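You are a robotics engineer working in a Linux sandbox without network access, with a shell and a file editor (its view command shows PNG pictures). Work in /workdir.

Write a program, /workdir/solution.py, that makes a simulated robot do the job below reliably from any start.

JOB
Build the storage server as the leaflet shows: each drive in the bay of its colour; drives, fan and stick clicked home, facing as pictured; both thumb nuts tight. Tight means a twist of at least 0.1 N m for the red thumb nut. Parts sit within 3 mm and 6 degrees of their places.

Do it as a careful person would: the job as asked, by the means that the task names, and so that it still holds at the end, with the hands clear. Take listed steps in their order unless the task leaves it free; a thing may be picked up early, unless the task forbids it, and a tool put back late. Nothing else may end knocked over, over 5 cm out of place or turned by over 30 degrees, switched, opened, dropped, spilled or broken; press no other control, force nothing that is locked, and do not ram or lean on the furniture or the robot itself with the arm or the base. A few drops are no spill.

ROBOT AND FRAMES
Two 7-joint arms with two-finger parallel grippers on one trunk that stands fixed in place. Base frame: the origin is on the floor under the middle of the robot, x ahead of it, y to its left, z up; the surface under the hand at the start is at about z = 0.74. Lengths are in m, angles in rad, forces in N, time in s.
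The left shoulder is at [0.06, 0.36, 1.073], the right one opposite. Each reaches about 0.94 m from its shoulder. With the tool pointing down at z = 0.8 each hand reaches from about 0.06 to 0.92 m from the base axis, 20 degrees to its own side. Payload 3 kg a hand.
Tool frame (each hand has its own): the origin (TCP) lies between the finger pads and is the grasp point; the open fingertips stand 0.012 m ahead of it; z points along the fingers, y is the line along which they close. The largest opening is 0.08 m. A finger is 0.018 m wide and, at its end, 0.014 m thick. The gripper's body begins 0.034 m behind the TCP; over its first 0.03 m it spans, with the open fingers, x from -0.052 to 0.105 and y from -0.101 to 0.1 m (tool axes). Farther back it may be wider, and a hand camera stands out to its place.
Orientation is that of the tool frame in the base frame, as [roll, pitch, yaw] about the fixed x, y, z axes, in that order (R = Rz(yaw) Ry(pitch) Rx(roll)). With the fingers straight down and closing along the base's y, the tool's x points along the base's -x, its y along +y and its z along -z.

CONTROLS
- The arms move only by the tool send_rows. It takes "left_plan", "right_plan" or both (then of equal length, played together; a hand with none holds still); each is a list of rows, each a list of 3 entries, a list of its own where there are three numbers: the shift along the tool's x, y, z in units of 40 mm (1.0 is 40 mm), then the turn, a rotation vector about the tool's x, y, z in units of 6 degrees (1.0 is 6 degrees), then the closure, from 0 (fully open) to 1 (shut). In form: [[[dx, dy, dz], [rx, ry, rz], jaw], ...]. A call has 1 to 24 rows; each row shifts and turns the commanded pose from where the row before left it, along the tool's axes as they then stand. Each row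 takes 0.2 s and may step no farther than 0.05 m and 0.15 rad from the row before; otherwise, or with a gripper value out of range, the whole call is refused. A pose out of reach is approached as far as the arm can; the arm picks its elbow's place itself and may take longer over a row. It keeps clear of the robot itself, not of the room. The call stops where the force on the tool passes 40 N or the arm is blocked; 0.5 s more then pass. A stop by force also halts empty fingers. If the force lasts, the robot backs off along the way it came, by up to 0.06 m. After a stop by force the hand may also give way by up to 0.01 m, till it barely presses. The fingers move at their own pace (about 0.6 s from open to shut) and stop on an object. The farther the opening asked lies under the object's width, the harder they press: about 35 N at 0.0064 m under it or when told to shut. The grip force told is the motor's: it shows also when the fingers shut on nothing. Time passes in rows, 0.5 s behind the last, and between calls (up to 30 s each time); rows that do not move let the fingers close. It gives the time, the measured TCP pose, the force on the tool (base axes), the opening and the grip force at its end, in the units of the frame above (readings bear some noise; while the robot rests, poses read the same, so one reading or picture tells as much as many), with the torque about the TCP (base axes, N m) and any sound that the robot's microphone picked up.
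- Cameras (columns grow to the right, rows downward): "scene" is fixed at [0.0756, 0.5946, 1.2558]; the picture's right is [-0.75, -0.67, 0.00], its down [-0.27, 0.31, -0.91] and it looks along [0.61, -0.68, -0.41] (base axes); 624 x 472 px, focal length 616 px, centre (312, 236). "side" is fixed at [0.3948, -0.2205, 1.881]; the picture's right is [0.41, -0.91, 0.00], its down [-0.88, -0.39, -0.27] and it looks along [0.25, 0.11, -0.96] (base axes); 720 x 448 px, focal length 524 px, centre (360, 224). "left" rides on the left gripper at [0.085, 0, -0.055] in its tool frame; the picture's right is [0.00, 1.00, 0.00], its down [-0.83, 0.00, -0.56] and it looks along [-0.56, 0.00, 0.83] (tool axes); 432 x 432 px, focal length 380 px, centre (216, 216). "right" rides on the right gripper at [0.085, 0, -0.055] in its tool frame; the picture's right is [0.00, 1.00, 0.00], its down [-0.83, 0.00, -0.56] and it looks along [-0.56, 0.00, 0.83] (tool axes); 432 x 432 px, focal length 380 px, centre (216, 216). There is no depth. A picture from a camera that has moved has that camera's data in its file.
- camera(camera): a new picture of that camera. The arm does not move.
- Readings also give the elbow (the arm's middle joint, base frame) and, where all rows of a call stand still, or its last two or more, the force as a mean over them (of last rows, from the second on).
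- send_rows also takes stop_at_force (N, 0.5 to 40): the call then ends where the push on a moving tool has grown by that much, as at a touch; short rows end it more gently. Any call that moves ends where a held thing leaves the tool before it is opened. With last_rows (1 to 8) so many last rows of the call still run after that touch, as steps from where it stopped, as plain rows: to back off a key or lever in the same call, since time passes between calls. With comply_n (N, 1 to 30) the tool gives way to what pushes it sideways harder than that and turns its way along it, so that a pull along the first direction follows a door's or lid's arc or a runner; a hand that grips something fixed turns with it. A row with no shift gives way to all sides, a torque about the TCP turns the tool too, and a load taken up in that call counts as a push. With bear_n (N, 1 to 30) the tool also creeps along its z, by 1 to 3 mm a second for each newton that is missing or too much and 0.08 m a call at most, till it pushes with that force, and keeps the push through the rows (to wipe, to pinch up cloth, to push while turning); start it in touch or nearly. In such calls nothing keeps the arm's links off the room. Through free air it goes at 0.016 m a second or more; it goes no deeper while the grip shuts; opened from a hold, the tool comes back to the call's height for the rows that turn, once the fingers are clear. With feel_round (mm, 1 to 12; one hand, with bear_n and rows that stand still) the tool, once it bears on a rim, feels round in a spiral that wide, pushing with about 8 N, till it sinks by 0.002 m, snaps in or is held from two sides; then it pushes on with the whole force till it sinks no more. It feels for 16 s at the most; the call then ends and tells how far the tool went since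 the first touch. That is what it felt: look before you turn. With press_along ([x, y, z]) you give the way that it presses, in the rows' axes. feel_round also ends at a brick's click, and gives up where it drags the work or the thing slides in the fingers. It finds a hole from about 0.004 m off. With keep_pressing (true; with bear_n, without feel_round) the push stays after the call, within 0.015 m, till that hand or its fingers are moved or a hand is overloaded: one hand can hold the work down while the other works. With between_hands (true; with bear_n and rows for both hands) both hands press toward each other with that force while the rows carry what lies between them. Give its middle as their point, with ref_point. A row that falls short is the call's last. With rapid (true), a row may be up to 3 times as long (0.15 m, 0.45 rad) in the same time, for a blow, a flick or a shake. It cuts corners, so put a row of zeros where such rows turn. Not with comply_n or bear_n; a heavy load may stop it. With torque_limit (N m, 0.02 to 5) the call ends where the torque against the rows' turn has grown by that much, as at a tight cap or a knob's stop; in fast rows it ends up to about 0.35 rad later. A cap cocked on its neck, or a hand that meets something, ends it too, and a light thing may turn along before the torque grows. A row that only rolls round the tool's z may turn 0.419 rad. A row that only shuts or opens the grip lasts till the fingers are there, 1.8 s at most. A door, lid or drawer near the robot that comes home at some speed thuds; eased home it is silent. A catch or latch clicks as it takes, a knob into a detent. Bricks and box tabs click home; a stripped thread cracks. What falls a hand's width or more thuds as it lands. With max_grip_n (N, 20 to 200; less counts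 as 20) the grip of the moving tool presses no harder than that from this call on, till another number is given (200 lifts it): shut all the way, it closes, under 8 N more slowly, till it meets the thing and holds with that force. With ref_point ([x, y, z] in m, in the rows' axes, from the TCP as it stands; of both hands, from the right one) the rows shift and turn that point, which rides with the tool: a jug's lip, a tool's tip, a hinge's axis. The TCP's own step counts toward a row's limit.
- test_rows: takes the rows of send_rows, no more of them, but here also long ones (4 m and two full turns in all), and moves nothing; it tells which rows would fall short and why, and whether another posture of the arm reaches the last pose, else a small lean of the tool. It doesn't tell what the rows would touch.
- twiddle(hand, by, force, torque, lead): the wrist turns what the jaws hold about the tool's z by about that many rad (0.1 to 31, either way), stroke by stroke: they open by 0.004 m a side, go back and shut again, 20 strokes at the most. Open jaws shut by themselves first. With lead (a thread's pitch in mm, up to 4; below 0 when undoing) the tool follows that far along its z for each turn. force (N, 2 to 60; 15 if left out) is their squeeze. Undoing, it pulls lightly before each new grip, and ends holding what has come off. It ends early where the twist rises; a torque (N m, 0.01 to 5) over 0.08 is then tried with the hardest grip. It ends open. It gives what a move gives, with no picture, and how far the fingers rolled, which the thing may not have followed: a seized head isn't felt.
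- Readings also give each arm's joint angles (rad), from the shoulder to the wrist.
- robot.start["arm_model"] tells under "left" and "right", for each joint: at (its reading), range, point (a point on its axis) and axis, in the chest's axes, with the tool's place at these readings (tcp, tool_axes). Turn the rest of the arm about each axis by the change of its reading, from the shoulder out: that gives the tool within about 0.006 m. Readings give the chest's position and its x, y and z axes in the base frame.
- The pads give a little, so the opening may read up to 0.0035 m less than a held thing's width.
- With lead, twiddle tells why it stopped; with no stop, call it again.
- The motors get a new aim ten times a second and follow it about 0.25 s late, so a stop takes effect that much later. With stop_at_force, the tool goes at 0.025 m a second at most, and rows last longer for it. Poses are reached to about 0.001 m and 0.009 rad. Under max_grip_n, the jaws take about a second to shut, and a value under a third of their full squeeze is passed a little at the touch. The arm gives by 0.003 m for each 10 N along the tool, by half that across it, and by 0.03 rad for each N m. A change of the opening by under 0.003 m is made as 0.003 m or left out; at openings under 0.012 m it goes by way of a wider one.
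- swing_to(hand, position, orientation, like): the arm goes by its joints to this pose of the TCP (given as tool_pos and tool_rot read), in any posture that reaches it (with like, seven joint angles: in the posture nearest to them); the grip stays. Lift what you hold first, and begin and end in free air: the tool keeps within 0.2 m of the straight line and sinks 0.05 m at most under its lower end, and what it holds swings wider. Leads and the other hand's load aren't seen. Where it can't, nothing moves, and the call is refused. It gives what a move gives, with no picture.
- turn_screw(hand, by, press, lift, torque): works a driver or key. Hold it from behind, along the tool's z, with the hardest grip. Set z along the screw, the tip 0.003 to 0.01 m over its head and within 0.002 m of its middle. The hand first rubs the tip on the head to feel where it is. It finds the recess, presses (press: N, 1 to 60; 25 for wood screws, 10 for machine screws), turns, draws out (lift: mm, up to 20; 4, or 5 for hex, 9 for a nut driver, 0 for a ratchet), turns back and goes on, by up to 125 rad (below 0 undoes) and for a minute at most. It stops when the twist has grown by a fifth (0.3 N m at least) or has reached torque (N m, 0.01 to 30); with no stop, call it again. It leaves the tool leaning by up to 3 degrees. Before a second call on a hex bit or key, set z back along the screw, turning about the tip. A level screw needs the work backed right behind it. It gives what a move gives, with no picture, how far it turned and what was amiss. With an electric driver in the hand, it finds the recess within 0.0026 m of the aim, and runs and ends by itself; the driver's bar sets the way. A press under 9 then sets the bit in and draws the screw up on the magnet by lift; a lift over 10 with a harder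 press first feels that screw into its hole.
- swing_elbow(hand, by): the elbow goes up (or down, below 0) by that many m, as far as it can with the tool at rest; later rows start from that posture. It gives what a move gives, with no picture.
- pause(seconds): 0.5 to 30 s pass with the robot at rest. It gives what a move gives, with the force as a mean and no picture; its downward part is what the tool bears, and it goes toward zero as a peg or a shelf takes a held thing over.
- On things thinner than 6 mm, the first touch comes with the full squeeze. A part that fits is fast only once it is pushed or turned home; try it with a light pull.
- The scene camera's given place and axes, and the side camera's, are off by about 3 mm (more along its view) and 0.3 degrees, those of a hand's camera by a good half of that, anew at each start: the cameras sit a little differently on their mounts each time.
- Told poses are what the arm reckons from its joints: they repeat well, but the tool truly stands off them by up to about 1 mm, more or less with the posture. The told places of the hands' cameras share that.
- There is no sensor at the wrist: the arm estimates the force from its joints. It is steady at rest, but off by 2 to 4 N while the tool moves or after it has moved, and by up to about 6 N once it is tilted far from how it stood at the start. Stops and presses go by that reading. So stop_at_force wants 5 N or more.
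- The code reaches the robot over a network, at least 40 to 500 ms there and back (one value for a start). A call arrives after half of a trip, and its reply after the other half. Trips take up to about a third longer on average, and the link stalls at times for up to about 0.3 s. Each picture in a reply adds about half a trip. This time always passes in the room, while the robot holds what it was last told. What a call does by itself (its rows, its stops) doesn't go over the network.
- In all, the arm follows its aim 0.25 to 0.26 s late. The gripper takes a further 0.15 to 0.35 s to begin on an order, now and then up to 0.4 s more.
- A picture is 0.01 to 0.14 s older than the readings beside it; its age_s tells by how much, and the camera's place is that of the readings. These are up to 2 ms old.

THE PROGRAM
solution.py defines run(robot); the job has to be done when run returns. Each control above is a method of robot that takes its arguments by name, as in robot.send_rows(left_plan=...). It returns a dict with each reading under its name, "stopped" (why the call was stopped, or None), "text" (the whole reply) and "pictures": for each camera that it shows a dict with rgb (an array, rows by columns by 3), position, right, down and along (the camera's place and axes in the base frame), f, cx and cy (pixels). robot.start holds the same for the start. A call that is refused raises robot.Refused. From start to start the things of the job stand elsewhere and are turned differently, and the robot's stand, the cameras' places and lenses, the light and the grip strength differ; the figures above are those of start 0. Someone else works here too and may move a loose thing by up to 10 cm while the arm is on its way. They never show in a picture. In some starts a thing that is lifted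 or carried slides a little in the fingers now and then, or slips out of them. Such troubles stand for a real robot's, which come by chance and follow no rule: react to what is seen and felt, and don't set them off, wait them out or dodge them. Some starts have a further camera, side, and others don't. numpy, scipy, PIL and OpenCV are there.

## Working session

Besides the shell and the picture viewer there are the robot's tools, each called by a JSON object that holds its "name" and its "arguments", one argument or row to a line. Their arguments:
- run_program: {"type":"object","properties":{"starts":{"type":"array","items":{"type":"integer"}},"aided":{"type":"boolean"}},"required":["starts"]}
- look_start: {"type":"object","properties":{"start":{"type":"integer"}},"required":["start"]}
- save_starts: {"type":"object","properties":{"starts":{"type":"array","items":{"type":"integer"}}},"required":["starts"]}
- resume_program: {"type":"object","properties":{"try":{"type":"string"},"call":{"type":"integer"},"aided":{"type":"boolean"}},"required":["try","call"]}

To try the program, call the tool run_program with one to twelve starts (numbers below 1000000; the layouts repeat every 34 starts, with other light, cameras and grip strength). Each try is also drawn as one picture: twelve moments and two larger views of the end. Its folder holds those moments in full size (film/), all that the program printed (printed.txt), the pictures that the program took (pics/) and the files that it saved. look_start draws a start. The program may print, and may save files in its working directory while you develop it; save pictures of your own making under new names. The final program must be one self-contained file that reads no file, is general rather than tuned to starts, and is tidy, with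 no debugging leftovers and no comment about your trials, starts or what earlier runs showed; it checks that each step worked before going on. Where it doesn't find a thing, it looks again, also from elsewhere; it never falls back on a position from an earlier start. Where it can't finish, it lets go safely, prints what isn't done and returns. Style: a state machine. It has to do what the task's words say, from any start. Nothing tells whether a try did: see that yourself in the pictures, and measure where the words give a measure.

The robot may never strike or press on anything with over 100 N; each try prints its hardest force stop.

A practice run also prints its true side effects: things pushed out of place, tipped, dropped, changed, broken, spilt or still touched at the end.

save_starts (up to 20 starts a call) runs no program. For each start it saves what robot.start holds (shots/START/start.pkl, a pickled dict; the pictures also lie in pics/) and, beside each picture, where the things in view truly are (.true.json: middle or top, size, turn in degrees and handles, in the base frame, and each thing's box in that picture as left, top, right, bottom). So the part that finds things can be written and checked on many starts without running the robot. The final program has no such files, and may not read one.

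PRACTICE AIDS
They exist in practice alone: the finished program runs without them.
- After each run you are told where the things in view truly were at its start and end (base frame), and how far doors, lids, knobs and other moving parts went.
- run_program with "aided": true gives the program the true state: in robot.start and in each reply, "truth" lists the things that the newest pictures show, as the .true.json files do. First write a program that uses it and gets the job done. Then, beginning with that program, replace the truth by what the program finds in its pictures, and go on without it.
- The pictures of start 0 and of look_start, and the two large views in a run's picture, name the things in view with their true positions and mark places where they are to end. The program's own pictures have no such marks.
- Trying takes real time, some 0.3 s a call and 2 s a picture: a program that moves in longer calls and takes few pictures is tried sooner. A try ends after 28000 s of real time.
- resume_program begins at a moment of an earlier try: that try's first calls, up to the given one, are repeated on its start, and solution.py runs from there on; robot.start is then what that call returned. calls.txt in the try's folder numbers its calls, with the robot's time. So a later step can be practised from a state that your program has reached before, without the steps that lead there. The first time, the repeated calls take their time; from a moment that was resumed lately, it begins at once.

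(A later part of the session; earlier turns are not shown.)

View /workdir/tmp/a.png

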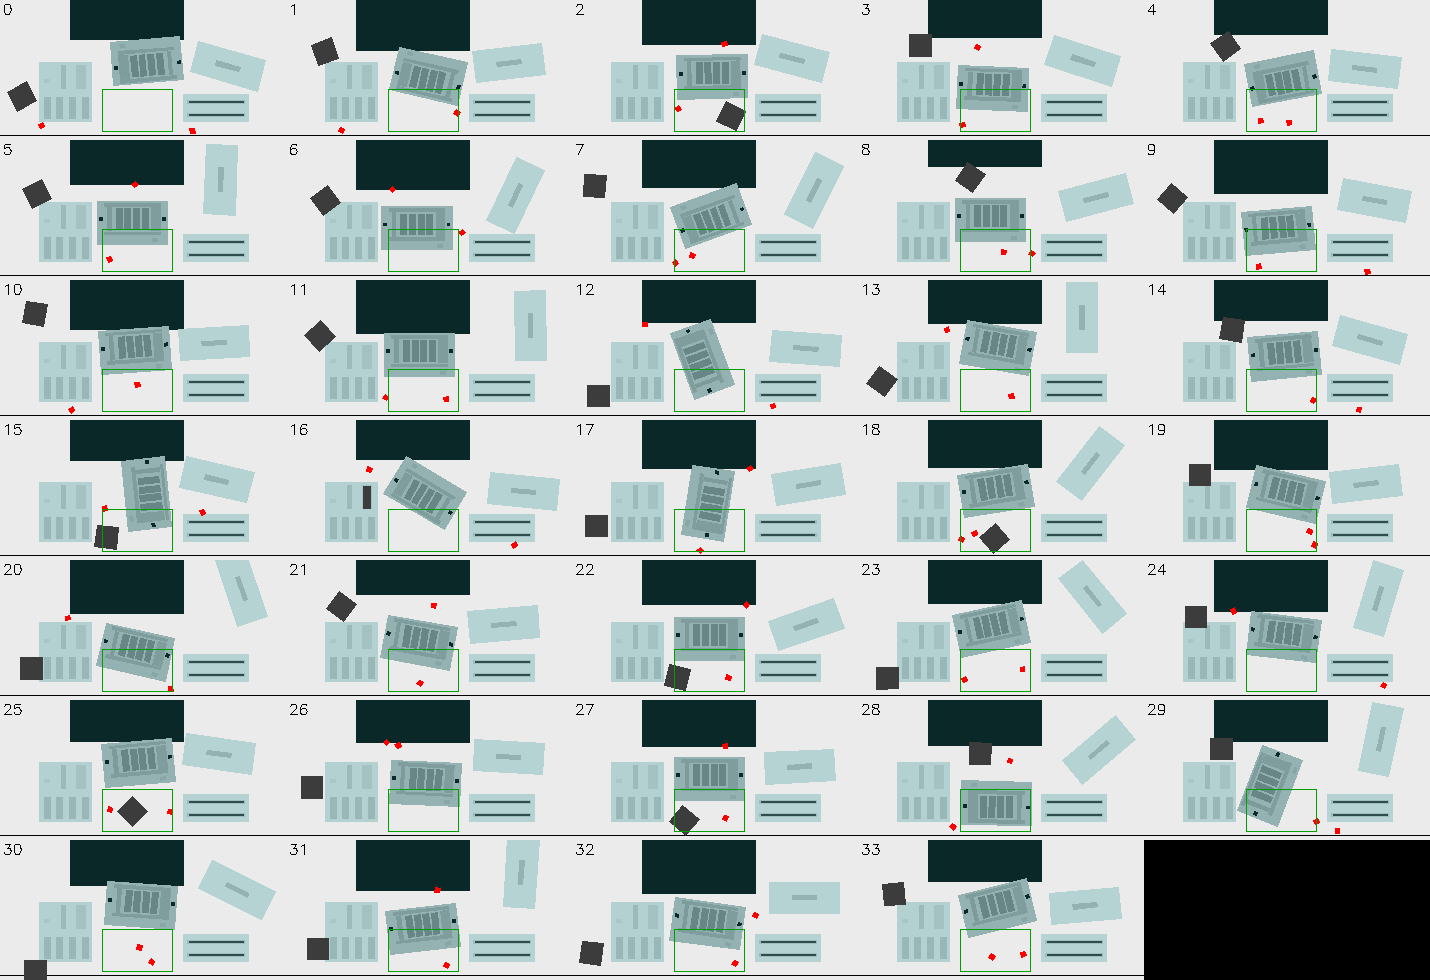

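```bash
cd /workdir && wc -l src/*.py && cat mk.py && cat src/z_dev.py && ls
```

```text
   141 src/a_geom.py
   196 src/b_arm.py
   359 src/c_see.py
   163 src/d_shapes.py
   282 src/e_world.py
   291 src/f_plan.py
   496 src/g_job.py
    91 src/z_dev.py
  2019 total
"""mk.py [final] [stop=EXPR] [resume=DIR:N] [hook=FILE]"""
import sys,glob,pickle
a=dict(x.split('=',1) if '=' in x else (x,1) for x in sys.argv[1:])
src=''.join(open(f).read() for f in sorted(glob.glob('/workdir/src/[a-y]_*.py')))
if 'final' not in a:
    src+=open('/workdir/src/z_dev.py').read()
    src+=f"STOP = {'lambda b, s: '+a['stop'] if 'stop' in a else None}\n"
    src+=f"CAP = {a.get('cap',800)}\n"
    r=None
    if 'resume' in a:
        d,n=a['resume'].split(':'); r=pickle.load(open(f'/workdir/runs/{d}/s{int(n):03d}.pkl','rb')); r['n']=int(n)
        r=pickle.dumps(r)
    src+=f"RESUME = {r!r}\n"
    if 'hook' in a: src+=open(a['hook']).read()
compile(src,'s','exec'); open('/workdir/solution.py','w').write(src); print(len(src.split('\n')),'lines')


# ================================================================ development hooks (not part of the final program)
import pickle, time, re, traceback
np.set_printoptions(precision=1, suppress=True, linewidth=200)
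_log = None
_B = None
_n = [0]; _n0 = [0]; _t0 = time.time()
def log(*a):
    _log.write(' '.join(map(str, a)) + '\n'); _log.flush()
def _p(T):
    return f"({T[0,3]*1000:.1f},{T[1,3]*1000:.1f},{(T[2,3]-BENCH_Z)*1000:.1f} h{heading(T)/DEG:.1f} l{np.arccos(np.clip(abs(T[2,2]),0,1))/DEG:.1f})"
def _d(A, B):
    s = untwist(inverse(A) @ B); return f"{s[:3]*1000}{s[3:]/DEG}"
_call = Link.call
def _c(self, control, **k):
    if _n[0] - _n0[0] > CAP or time.time() - _t0 > 7000: raise RuntimeError('development cap')
    r = _call(self, control, **k); _n[0] += 1
    side = k.get('hand') or k.get('camera') or ('left' if 'left_plan' in k else 'right')
    extra = ' | '.join(l for l in r['text'].split('\n') if l.strip() and 'mean force' not in l and 'stops so far' not in l and not re.match(r'(t|left_\w+|right_\w+|\w+ angles|chest \w+|truth|\w+ joints allow.*?):', l))
    if control != 'camera':
        opt = {a: b for a, b in k.items() if 'plan' not in a and a != 'hand'}
        n = len(k.get(side + '_plan', ()))
        P = np.array(r[side + '_tool_pos']) * 1000 - [0, 0, 740]
        log(f"   #{_n[0]} t{r['t']:.0f} {side[0]} {control if control!='send_rows' else n} {opt or ''} p{P} F{np.array(r[side+'_force'])} gap{r[side+'_finger_gap']*1000:.1f}/{r[side+'_finger_force']:.0f}", extra[:400])
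    else:
        self.pic = r['pictures'][side]
    if 'truth' in r: self.truth = r['truth']
    return r
Link.call = _c
_pic = World.picture
def _picture(self, arm):
    v = _pic(self, arm); v.n = _n[0]
    pickle.dump(dict(pic=self.link.pic, camera=v.camera, blockers=(v.blockers.centre, v.blockers.axes, v.blockers.half), tool=arm.pose, side=arm.side, gap=arm.gap,
                     things=[(t.name, t.pose, t.lost) for t in self.things], truth=getattr(self.link, 'truth', None)), open(f'v{_n[0]:03d}.pkl', 'wb'))
    log(f"   #{_n[0]} picture {arm.side}")
    return v
World.picture = _picture
_bf = best_fit
def best_fit(shape, guesses, *a, **k):
    p, m = _bf(shape, guesses, *a, **k); _marks.append(round(m, 2)); return p, m
_marks = []
def _wrap(name):
    f = getattr(World, name)
    def g(self, thing, views, *a, **k):
        before = thing.pose; _marks.clear(); t = time.time(); r = f(self, thing, views, *a, **k)
        log(f"      {name} {thing.name} {r if isinstance(r,bool) else round(r,2)} {_marks or ''} {_p(thing.pose)} d{_d(before, thing.pose) if apart(before,thing.pose)[0]<0.3 else ''} {time.time()-t:.1f}s")
        return r
    setattr(World, name, g)
for _name in ('locate', 'refine', 'gauge'): _wrap(_name)
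def _state(s):
    f = getattr(Build, s)
    def g(self):
        log(f"{s.upper()} {self.thing.name if self.thing and s not in ('choose','survey','slide') else ''}"); t = time.time()
        if STOP and STOP(self, s): return State.DONE
        if s == 'choose':
            pickle.dump(dict(things=[(t.local, t.lost, None if t.carrier is None else getattr(t.carrier, 'side', 'chassis')) for t in self.world.things],
                             fallen=[(t.fallen, t.origin) for t in self.world.things], done=[x.done for x in self.steps], aligned=self.aligned, arms=[(a.camera_offset, a.opening, a.width) for a in self.world.arms],
                             model=self.link.readings['arm_model'], readings={k: v for k, v in self.link.readings.items() if k not in ('pictures','truth')}, thing=self.thing and self.world.things.index(self.thing)), open(f's{_n[0]:03d}.pkl', 'wb'))
        try: r = f(self)
        except Trouble as e:
            log('TROUBLE', e); raise
        if s == 'choose' and r in (State.PICK, State.CARRY, State.HAND_OVER):
            c = self.plan
            log(f"   plan {self.thing.name} {'seat' if c.final else 'relay'} {c.first.arm.side} cost{c.first.cost:.2f} tool{_p(self.thing.pose@c.first.grip.pose)} goal{c.goal is not None and _p(c.goal)}", f"via {_p(c.meeting)} tool{_p(c.meeting@c.second.grip.pose)}" if c.second else '', f'{time.time()-t:.1f}s')
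        return r
    setattr(Build, s, g)
for _s in State:
    if hasattr(Build, _s.name.lower()): _state(_s.name.lower())
def run(robot):
    global _log, _B
    _log = open('log.txt', 'w'); t = time.time()
    saved = pickle.loads(RESUME) if RESUME else None
    if saved and 'arm_model' not in robot.start: robot.start['arm_model'] = saved['model']
    _B = b = Build(robot)
    if saved:
        _n0[0] = _n[0] = saved['n']; w = b.world
        for th, (local, lost, car) in zip(w.things, saved['things']):
            th.gripped, th.local, th.lost, th.carrier = local, local, lost, {None: None, 'chassis': w.chassis, 'left': w.arms[0], 'right': w.arms[1]}[car]
        for th, f in zip(w.things, saved.get('fallen', ())): th.fallen, th.origin = f
        for x, d in zip(b.steps, saved['done']): x.done = d
        for a, (o, op, wd) in zip(w.arms, saved['arms']): a.camera_offset, a.opening, a.width = o, op, wd
        b.aligned = saved['aligned']; b.thing = None if saved['thing'] is None else w.things[saved['thing']]
        _sv = Build.survey
        def once(self):
            Build.survey = _sv; return State.CHOOSE
        Build.survey = once
    try: b.run()
    except Exception:
        log(traceback.format_exc()); print(traceback.format_exc()[-600:])
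    log(f"END done={sum(x.done for x in b.steps)} real {time.time()-t:.0f}s cpu {time.process_time():.0f}s sim {b.link.readings['t']:.0f}s")
L.sh
base.py
dev.py
dev_shape.py
ed.py
ex1.py
ex2.py
ex3.py
ex4.py
ex5.py
ex6.py
ex7.py
h1.py
h2.py
h3.py
held.py
lay.py
lg.sh
meas.py
mk.py
mont.py
ov.py
pics
pk.py
rs.py
runs
shots
slides.py
solution.py
src
src_v33
start0
sv.py
t1.py
t10.py
t11.py
t12.py
t13.py
t14.py
t15.py
t16.py
t17.py
t18.py
t19.py
t2.py
t20.py
t21.py
t22.py
t23.py
t24.py
t25.py
t26.py
t27.py
t28.py
t29.py
t3.py
t30.py
t31.py
t32.py
t33.py
t34.py
t35.py
t36.py
t37.py
t38.py
t39.py
t4.py
t40.py
t41.py
t42.py
t43.py
t44.py
t5.py
t6.py
t7.py
t8.py
t9.py
tmp
tp.sh
tplan.py
tr.py
```

```bash
cd /workdir && cat src/f_plan.py
```

```text
# ---------------------------------------------------------------- planning

SAFE_Z = BENCH_Z + 0.175
Hold = namedtuple("Hold", "cost arm grip")
Carry = namedtuple("Carry", "cost first second meeting goal final", defaults=[False])


def above(pose, boxes, height=SAFE_Z):
    """The pose, lifted until the boxes that ride with it are above this height."""
    return raised(pose, max(height - lowest(boxes.at(pose)), 0))


def joining(arm, corners):
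    """Poses that lead the arm from corner to corner."""
    return [pose for a, b in zip(corners, corners[1:]) if max(apart(a, b)) > 1e-4 for pose in arm.chain.between(a, b, 0.03)]


def cheapest(choices):
    return sorted(choices, key=lambda choice: choice.cost)


class Planner:
    """Chooses hands, grips, places and paths that are in reach and touch nothing."""

    def __init__(self, world):
        self.world = world
        self.meetings = {}

    def riding(self, arm):
        """Boxes round the hand and its load, in the tool frame."""
        load = self.world.load(arm)
        return Boxes.joined([arm.hand(), *([load.shape.solid.at(load.local)] if load else [])])

    def room(self, arm, poses):
        """The least gap that the arm leaves on its way through these poses; below 0 if it can't go there."""
        joints, strain = arm.chain.solve(poses)
        if not np.isfinite(strain).all():
            return -1.0
        world, riding = self.world, self.riding(arm)
        obstacles = Boxes.joined([world.solids(world.load(arm)), world.other(arm).body()])
        return min(Boxes.joined([riding.at(pose), links]).gap(obstacles) for pose, links in zip(poses, arm.chain.links(joints)))

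    def route(self, arm, goal):
        """Poses that lead to the goal over the tops of the things."""
        riding, routes = self.riding(arm), []
        for height, pull in ((0, 0), (0.04, 0), (0.04, 0.08), (0.12, 0.08), (0.12, 0.2)):
            ends = [above(end, riding, SAFE_Z + height) for end in (arm.pose, goal)]
            ends = [shift(*pull * unit((arm.chain.points[0] - end[:3, 3]) * [1, 1, 0])) @ end for end in ends]
            poses = joining(arm, [arm.pose, *ends, goal])
            routes.append((self.room(arm, poses or [goal]), poses))
            if routes[-1][0] > 15 * MM:
                break
        gap, poses = max(routes, key=lambda route: route[0])
        if gap < 3 * MM:
            raise Trouble(f"the {arm.side} hand has no free way")
        return poses

    def low_route(self, arm, goal):
        """Poses that lead straight to the goal, no higher than the things on the way demand. None if the arm can't go so."""
        riding, obstacles = self.riding(arm), self.world.solids(self.world.load(arm))
        line = [raised(pose, -pose[2, 3]) for pose in (arm.pose, *arm.chain.between(arm.pose, goal, 0.015))]
        levels = np.arange(min(arm.pose[2, 3], goal[2, 3]), SAFE_Z + 0.1, 5 * MM)
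        heights = [next((z for z in levels if riding.at(raised(pose, z)).gap(obstacles) > 5 * MM), levels[-1]) for pose in line]
        heights = np.r_[arm.pose[2, 3], np.maximum(heights[:-1], heights[1:]), goal[2, 3]]
        heights = np.minimum(np.maximum.accumulate(heights), np.maximum.accumulate(heights[::-1])[::-1])[1:-1]
        poses = joining(arm, [arm.pose, *(raised(end, z) for *ends, z in zip(line, line[1:], heights) for end in ends), goal])
        return poses if poses and self.room(arm, poses) > 2 * MM else None

    def holds(self, thing, pose, holds, keep_out=Boxes(), gone=()):
        """Those holds that work on the thing at this pose, coming from above, with their costs added."""
        obstacles, usable = Boxes.joined([self.world.solids(thing, *gone), keep_out]), []
        for arm in self.world.arms:
            own = [hold for hold in holds if hold.arm is arm and (pose @ hold.grip.approach)[2, 2] < -0.6]
            if not own:
                continue
            tools = [pose @ hold.grip.approach for hold in own]
            over = SAFE_Z - lowest(thing.shape.solid.at(pose))
            joints, strains = arm.chain.solve(tools + [raised(tool, over) for tool in tools])
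            wrists = arm.chain.wrist_gaps(joints[:len(own)], obstacles)
            for hold, tool, wrist, strain in zip(own, tools, wrists, strains.reshape(2, -1).max(0) + 4 * np.exp(-wrists / 0.012)):
                if np.isfinite(strain) and wrist > 0:
                    hand = arm.hand(hold.grip.release).at(tool)
                    gap = Boxes.joined(hand.at(shift(z=z)) for z in (0, 0.02, 0.045, 0.07, 0.1, 0.13)).gap(obstacles)
                    if gap > 0.5 * MM:
                        usable.append(hold._replace(cost=hold.cost + strain + np.exp(-gap / (4 * MM)) + 3 * max(-tool[2, 0], 0)))
        return cheapest(usable)

    def every_hold(self, grips):
        return [Hold(grip.cost, arm, grip) for arm in self.world.arms for grip in grips]

    def grasps(self, thing):
        return self.holds(thing, thing.pose, self.every_hold(thing.grips))

    def meeting(self, thing, giver, taker):
        """A pose of the thing in the air at which one hand can take it from the other, if there is one."""
        a, b = giver.grip.pose, taker.grip.pose
        if a[:3, 2] @ b[:3, 2] > 0.7:
            return None
        taking = Boxes.joined(taker.arm.hand(taker.grip.width + 12 * MM).at(b @ shift(z=-back)) for back in (0, 0.03, 0.06))
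        if taking.gap(giver.arm.hand(giver.grip.release).at(a)) < 4 * MM:
            return None
        down, across = unit(a[:3, 2] + b[:3, 2]), unit(a[:3, 2] - b[:3, 2]) * giver.arm.chain.sign
        level = frame(rotation=[np.cross(down, across), across, -down]) @ shift(*-(a[:3, 3] + b[:3, 3]) / 2)
        poses = [shift(x, 0, SAFE_Z + 0.13) @ turn(z=yaw * DEG) @ turn(y=pitch * DEG) @ level
                 for x in (0.5, 0.6) for yaw in (0, 25, -25) for pitch in (0, -20, 20)]
        (joints_a, strain_a), (joints_b, strain_b) = (hold.arm.chain.solve([pose @ hold.grip.pose for pose in poses]) for hold in (giver, taker))
        strain = strain_a + strain_b + 4 * np.maximum(0.6 - np.minimum(joints_a, joints_b)[:, 5], 0)
        best = np.argmin(strain)
        if strain[best] < 1.5:
            if giver.arm.chain.links(joints_a[[best]])[0].gap(taker.arm.chain.links(joints_b[[best]])[0]) > 0.03:
                return poses[best]
        return None

    def ends(self, thing, goals, holds, fits=None):
        """Those holds that work at one of the goals, each with its goal."""
        holds = [hold for hold in holds if not hold.grip.snug and not hold.grip.roll and (fits is None or fits(hold.grip))]
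        return [(hold, goal) for goal in goals for hold in self.holds(thing, goal, holds)]

    def handover(self, thing, givers, ends):
        """The cheapest carry from one of the givers to one of the ends by way of the other hand."""
        pairs = [Carry(giver.cost + taker.cost + 1, giver, taker, None, goal)
                 for giver in givers for taker, goal in ends if giver.arm is not taker.arm]
        for carry in cheapest(pairs):
            key = carry.first.arm, carry.first.grip, carry.second.grip
            if key not in self.meetings:
                self.meetings[key] = self.meeting(thing, carry.first, carry.second)
            if self.meetings[key] is not None:
                return carry._replace(meeting=self.meetings[key])
        return None

    def direct(self, thing, starts, goals, fits=None):
        """The cheapest carry from one of these holds to one of the goals in the same grip."""
        aligned = {Grip(start.grip.pose, start.grip.width): start for start in starts}
        ends = self.ends(thing, goals, [start._replace(grip=grip) for grip, start in aligned.items()], fits)
        return next(iter(cheapest(Carry(hold.cost, aligned[hold.grip], None, None, goal) for hold, goal in ends)), None)

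    def carry(self, thing, starts, goals, fits, keep_out):
        """The best way to a goal, or else to a free place on the bench from which the thing can go on. None if there is none."""
        every = self.every_hold(thing.grips)
        if all(start.grip.snug for start in starts):
            return self.unwedging(thing, starts, every)
        starts = [start for start in starts if not start.grip.snug]
        ends = self.ends(thing, goals, every, fits)

        def finish(holds):
            return self.direct(thing, holds, goals, fits) or self.handover(thing, holds, ends)

        carry = goals and finish(starts)
        if carry:
            return carry._replace(final=True)
        if thing in self.world.nuts and all(start.grip.pose[2, 2] > -0.75 for start in starts):
            return self.righting(thing, starts, keep_out)
        tipped = [spin for spin in thing.alike if spin[2, 2] < 0.5]
        for spins, passed in itertools.product(([np.eye(4)], tipped) if thing.stands else (), (False, True)):
            carries = []
            for spot in itertools.islice(self.free_spots(thing, keep_out), 24):
                for yaw, spin in itertools.product(FACING + np.arange(4) * np.pi / 2, spins):
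                    pose = shift(*spot[:2]) @ turn(z=yaw) @ thing.upright @ spin
                    there = self.handover(thing, starts, self.ends(thing, [pose], every)) if passed else self.direct(thing, starts, [pose])
                    onward = there and self.holds(thing, pose, every, keep_out.grown(0.02))
                    onward = onward and (finish(onward) if goals else onward[0])
                    if onward:
                        carries.append(there._replace(cost=there.cost + onward.cost))
                if len(carries) > 5:
                    break
            if carries:
                return cheapest(carries)[0]
        return None

    def righting(self, nut, starts, keep_out):
        """Sets a fallen nut down with the hand leaning the other way, so that it tips upright or, from its head, onto its side."""
        trials = [(start, turn(y=tilt * DEG) @ DOWN @ inverse(start.grip.pose)) for start in starts for tilt in (-27, -15, 0, 27, 45, 51)]
        spots = list(itertools.islice(self.free_spots(nut, keep_out), 5))
        for start, pose in sorted(trials, key=lambda trial: 0.01 * trial[0].cost - trial[1][2, 2]):
            hand = start.arm.hand(start.grip.release).at(pose @ start.grip.pose)
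            height = BENCH_Z - min(lowest(nut.shape.solid.at(pose)), lowest(hand) - MM)
            for spot in spots if pose[2, 2] > 0.85 or abs(pose[2, 2]) < 0.4 else ():
                carry = self.direct(nut, [start], [shift(*spot[:2], height) @ turn(z=yaw * DEG) @ pose for yaw in range(0, 360, 30)])
                if carry:
                    return carry
        return None

    def unwedging(self, thing, starts, holds):
        """A snug grip can't let go by itself: the other hand takes the thing out of it with a deep grip, best from its top."""
        deep = [hold._replace(cost=hold.cost + hold.grip.pose[2, 2]) for hold in holds
                if not hold.grip.snug and thing.shape.solid.distance([hold.grip.pose[:3, 3]])[0] == 0]
        return self.handover(thing, starts, [(hold, None) for hold in deep])

    def haul(self, thing, workable):
        """A hold with the shut fingertips on the thing's top, and the shortest free shift to where it can be taken."""
        world, solid = self.world, thing.solid
        obstacles = world.solids(thing, world.bench)
        top = inverse(thing.pose) @ shift(*thing.shape.middle(thing.pose)[:2, 3], solid.corners()[..., 2].max())
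        tips = [Grip(top @ turn(z=yaw * DEG) @ turn(y=tilt * DEG) @ DOWN @ shift(z=-FINGERTIP - 9 * MM * np.tan(tilt * DEG)), 0, tilt / 40)
                for yaw in range(0, 360, 30) for tilt in (0, 12, 22, 32)]
        tips = self.holds(thing, thing.pose, self.every_hold(tips)) if solid.gap(obstacles) > -3 * MM else []
        for distance, angle in itertools.product(np.arange(0.04, 0.25, 0.04), np.arange(0, 360, 30) * DEG) if tips else ():
            way = distance * np.array([np.cos(angle), np.sin(angle), 0])
            goal = shift(*way) @ thing.pose
            swept = Boxes.joined(solid.at(shift(*way * part)) for part in np.linspace(0.2, 1, 9))
            if swept.gap(obstacles) > min(solid.gap(obstacles) - MM, 8 * MM) and world.bench.solid.distance(solid.at(shift(*way)).corners().reshape(-1, 3) * [1, 1, 0] + 0.72 * UP).max() == 0:
                holds = self.holds(thing, goal, self.holds(thing, shift(*way / 2) @ thing.pose, tips))
                if holds and workable(self.holds(thing, goal, self.every_hold(thing.grips))):
                    return holds[0], way
        raise Trouble(f"no way to take the {thing.name}")

    def stranded(self, server):
        """The loose nuts that no hand could well reach past the finished server."""
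        world = self.world
        gone = [*world.drives, *world.panels, world.fan, world.filter, world.lid]
        return [nut for nut in world.nuts if nut.carrier is None
                and not self.holds(nut, nut.pose, self.every_hold(nut.grips), server.grown(0.02), gone)]

    def free_spots(self, thing, keep_out):
        """Places on the bench with room round them, the near and roomy ones first."""
        world = self.world
        radius = np.linalg.norm(thing.shape.solid.at(thing.upright).corners()[..., :2], axis=2).max()
        width = BENCH_HALF_WIDTH * MM - radius - 0.03
        grid = itertools.product(np.arange(-width, width, 0.02), np.arange(radius + 0.03, 0.36, 0.02), [2 * MM])
        spots = place(world.bench.pose, list(grid))
        room = Boxes.joined([world.solids(thing, world.bench), keep_out.grown(0.02)]).distance(spots) - radius
        spots, room = spots[room > 0.015], room[room > 0.015]
        way = np.linalg.norm(spots - thing.pose[:3, 3], axis=1)
        spots = spots[np.argsort(way - 4 * np.minimum(room, 0.06) + 2 * np.maximum(spots[:, 0] - 0.72, 0))]
        while len(spots):
            yield spots[0]
            spots = spots[np.linalg.norm(spots - spots[0], axis=1) > 0.06]

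    def stand(self):
        """Where the chassis is worked on: facing the robot, at the bench's near edge, midway between the racks."""
        world = self.world
        ends = np.sort([[pick(place(inverse(world.bench.pose), rack.solid.corners())[..., 0]) for pick in (np.min, np.max)]
                        for rack in (world.rack, world.panel_rack)], axis=None)
        return world.bench.pose @ shift(ends[1:3].mean(), 0.105)

    def slide_paths(self):
        """Ways to slide the chassis to its stand, as poses."""
        start, stand = self.world.chassis.pose, self.stand()
        a, b = np.r_[start[:2, 3], heading(start)], np.r_[stand[:2, 3], 0]
        short = wrapped(heading(stand) - a[2])
        for angle in [short] + [short - np.sign(short) * 2 * np.pi] * int(abs(short) > 2.5):
            b[2] = a[2] + angle
            spots = [a[:2]] + [b[:2] + (x, y) for x in (0, 0.03, 0.06, 0.09) for y in (0, -0.015, 0.015)]
            for corners in [[a, b]] + [[a, np.r_[spot, a[2]], np.r_[spot, b[2]], b] for spot in spots]:
                steps = [step for p, q in zip(corners, corners[1:])
                         for step in np.linspace(p, q, int(np.linalg.norm((q - p) * [1, 1, 0.15]) / 0.008) + 2)[1:]]
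                yield [start] + [shift(x, y, start[2, 3]) @ turn(z=yaw) for x, y, yaw in steps]

    def slide_path(self):
        """The way with the least in it: its poses, the loose things to move aside, and the room it sweeps."""
        world, ways = self.world, []
        for poses in self.slide_paths():
            swept = Boxes.joined(CHASSIS_BASE.at(pose) for pose in poses)
            blockers, cost = [], 0.002 * len(poses)
            for thing in world.known([world.bench, world.chassis]):
                gap = swept.gap(thing.solid)
                crowded = thing in (world.fan, *world.nuts) and CHASSIS_BASE.at(poses[-1]).gap(thing.solid) < 0.025
                if thing.carrier is None and (crowded or gap < min(8 * MM, CHASSIS_BASE.at(poses[0]).gap(thing.solid) - 2 * MM)):
                    blockers.append(thing)
                    cost += 1 if thing in world.nuts else 3 if thing in (world.fan, world.lid) else 100
                cost += 0.2 * np.exp(-max(gap, 0) / 0.01)
            ways.append((cost, poses, blockers, swept))
        cost, *way = min(ways, key=lambda way: way[0])
        if cost > 100:
            raise Trouble("the chassis has no free way to its stand")
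        return way

    def slide_hold(self, poses):
        """The hold that takes the chassis farthest along its way, and the poses that far."""
        chassis, tries = self.world.chassis, []
        obstacles = self.world.solids(chassis)
        for hold in self.holds(chassis, poses[0], self.every_hold(chassis.grips)):
            chain, hand = hold.arm.chain, hold.arm.hand(FULL_OPENING)
            tools = [pose @ hold.grip.pose for pose in poses]
            strain = chain.solve(tools)[1]
            strain[1:][np.abs(np.diff([chain.split(tool)[5] for tool in tools])) > 1] = np.inf
            count = len(list(itertools.takewhile(lambda k: strain[k] < 1.6 and hand.at(tools[k]).gap(obstacles) > 4 * MM, range(len(tools)))))
            if count > 1:
                tries.append((-min(count, 8) if hold.grip.width < 0.01 else -count, hold.cost + strain[:count].max(), hold))
        if not tries:
            raise Trouble("the chassis is out of reach")
        count, _, hold = min(tries, key=lambda entry: (entry[2].grip.width < 0.01, *entry[:2]))
        return hold, poses[:-count]

    def entry(self, thing, goal):
        """How far over the goal the thing is still clear of everything."""
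        obstacles = self.world.solids(thing)
        lifts = np.arange(0, 0.18, 2 * MM)
        return next((lift for lift in lifts if thing.shape.solid.at(raised(goal, lift)).gap(obstacles) > 4 * MM), lifts[-1])
```

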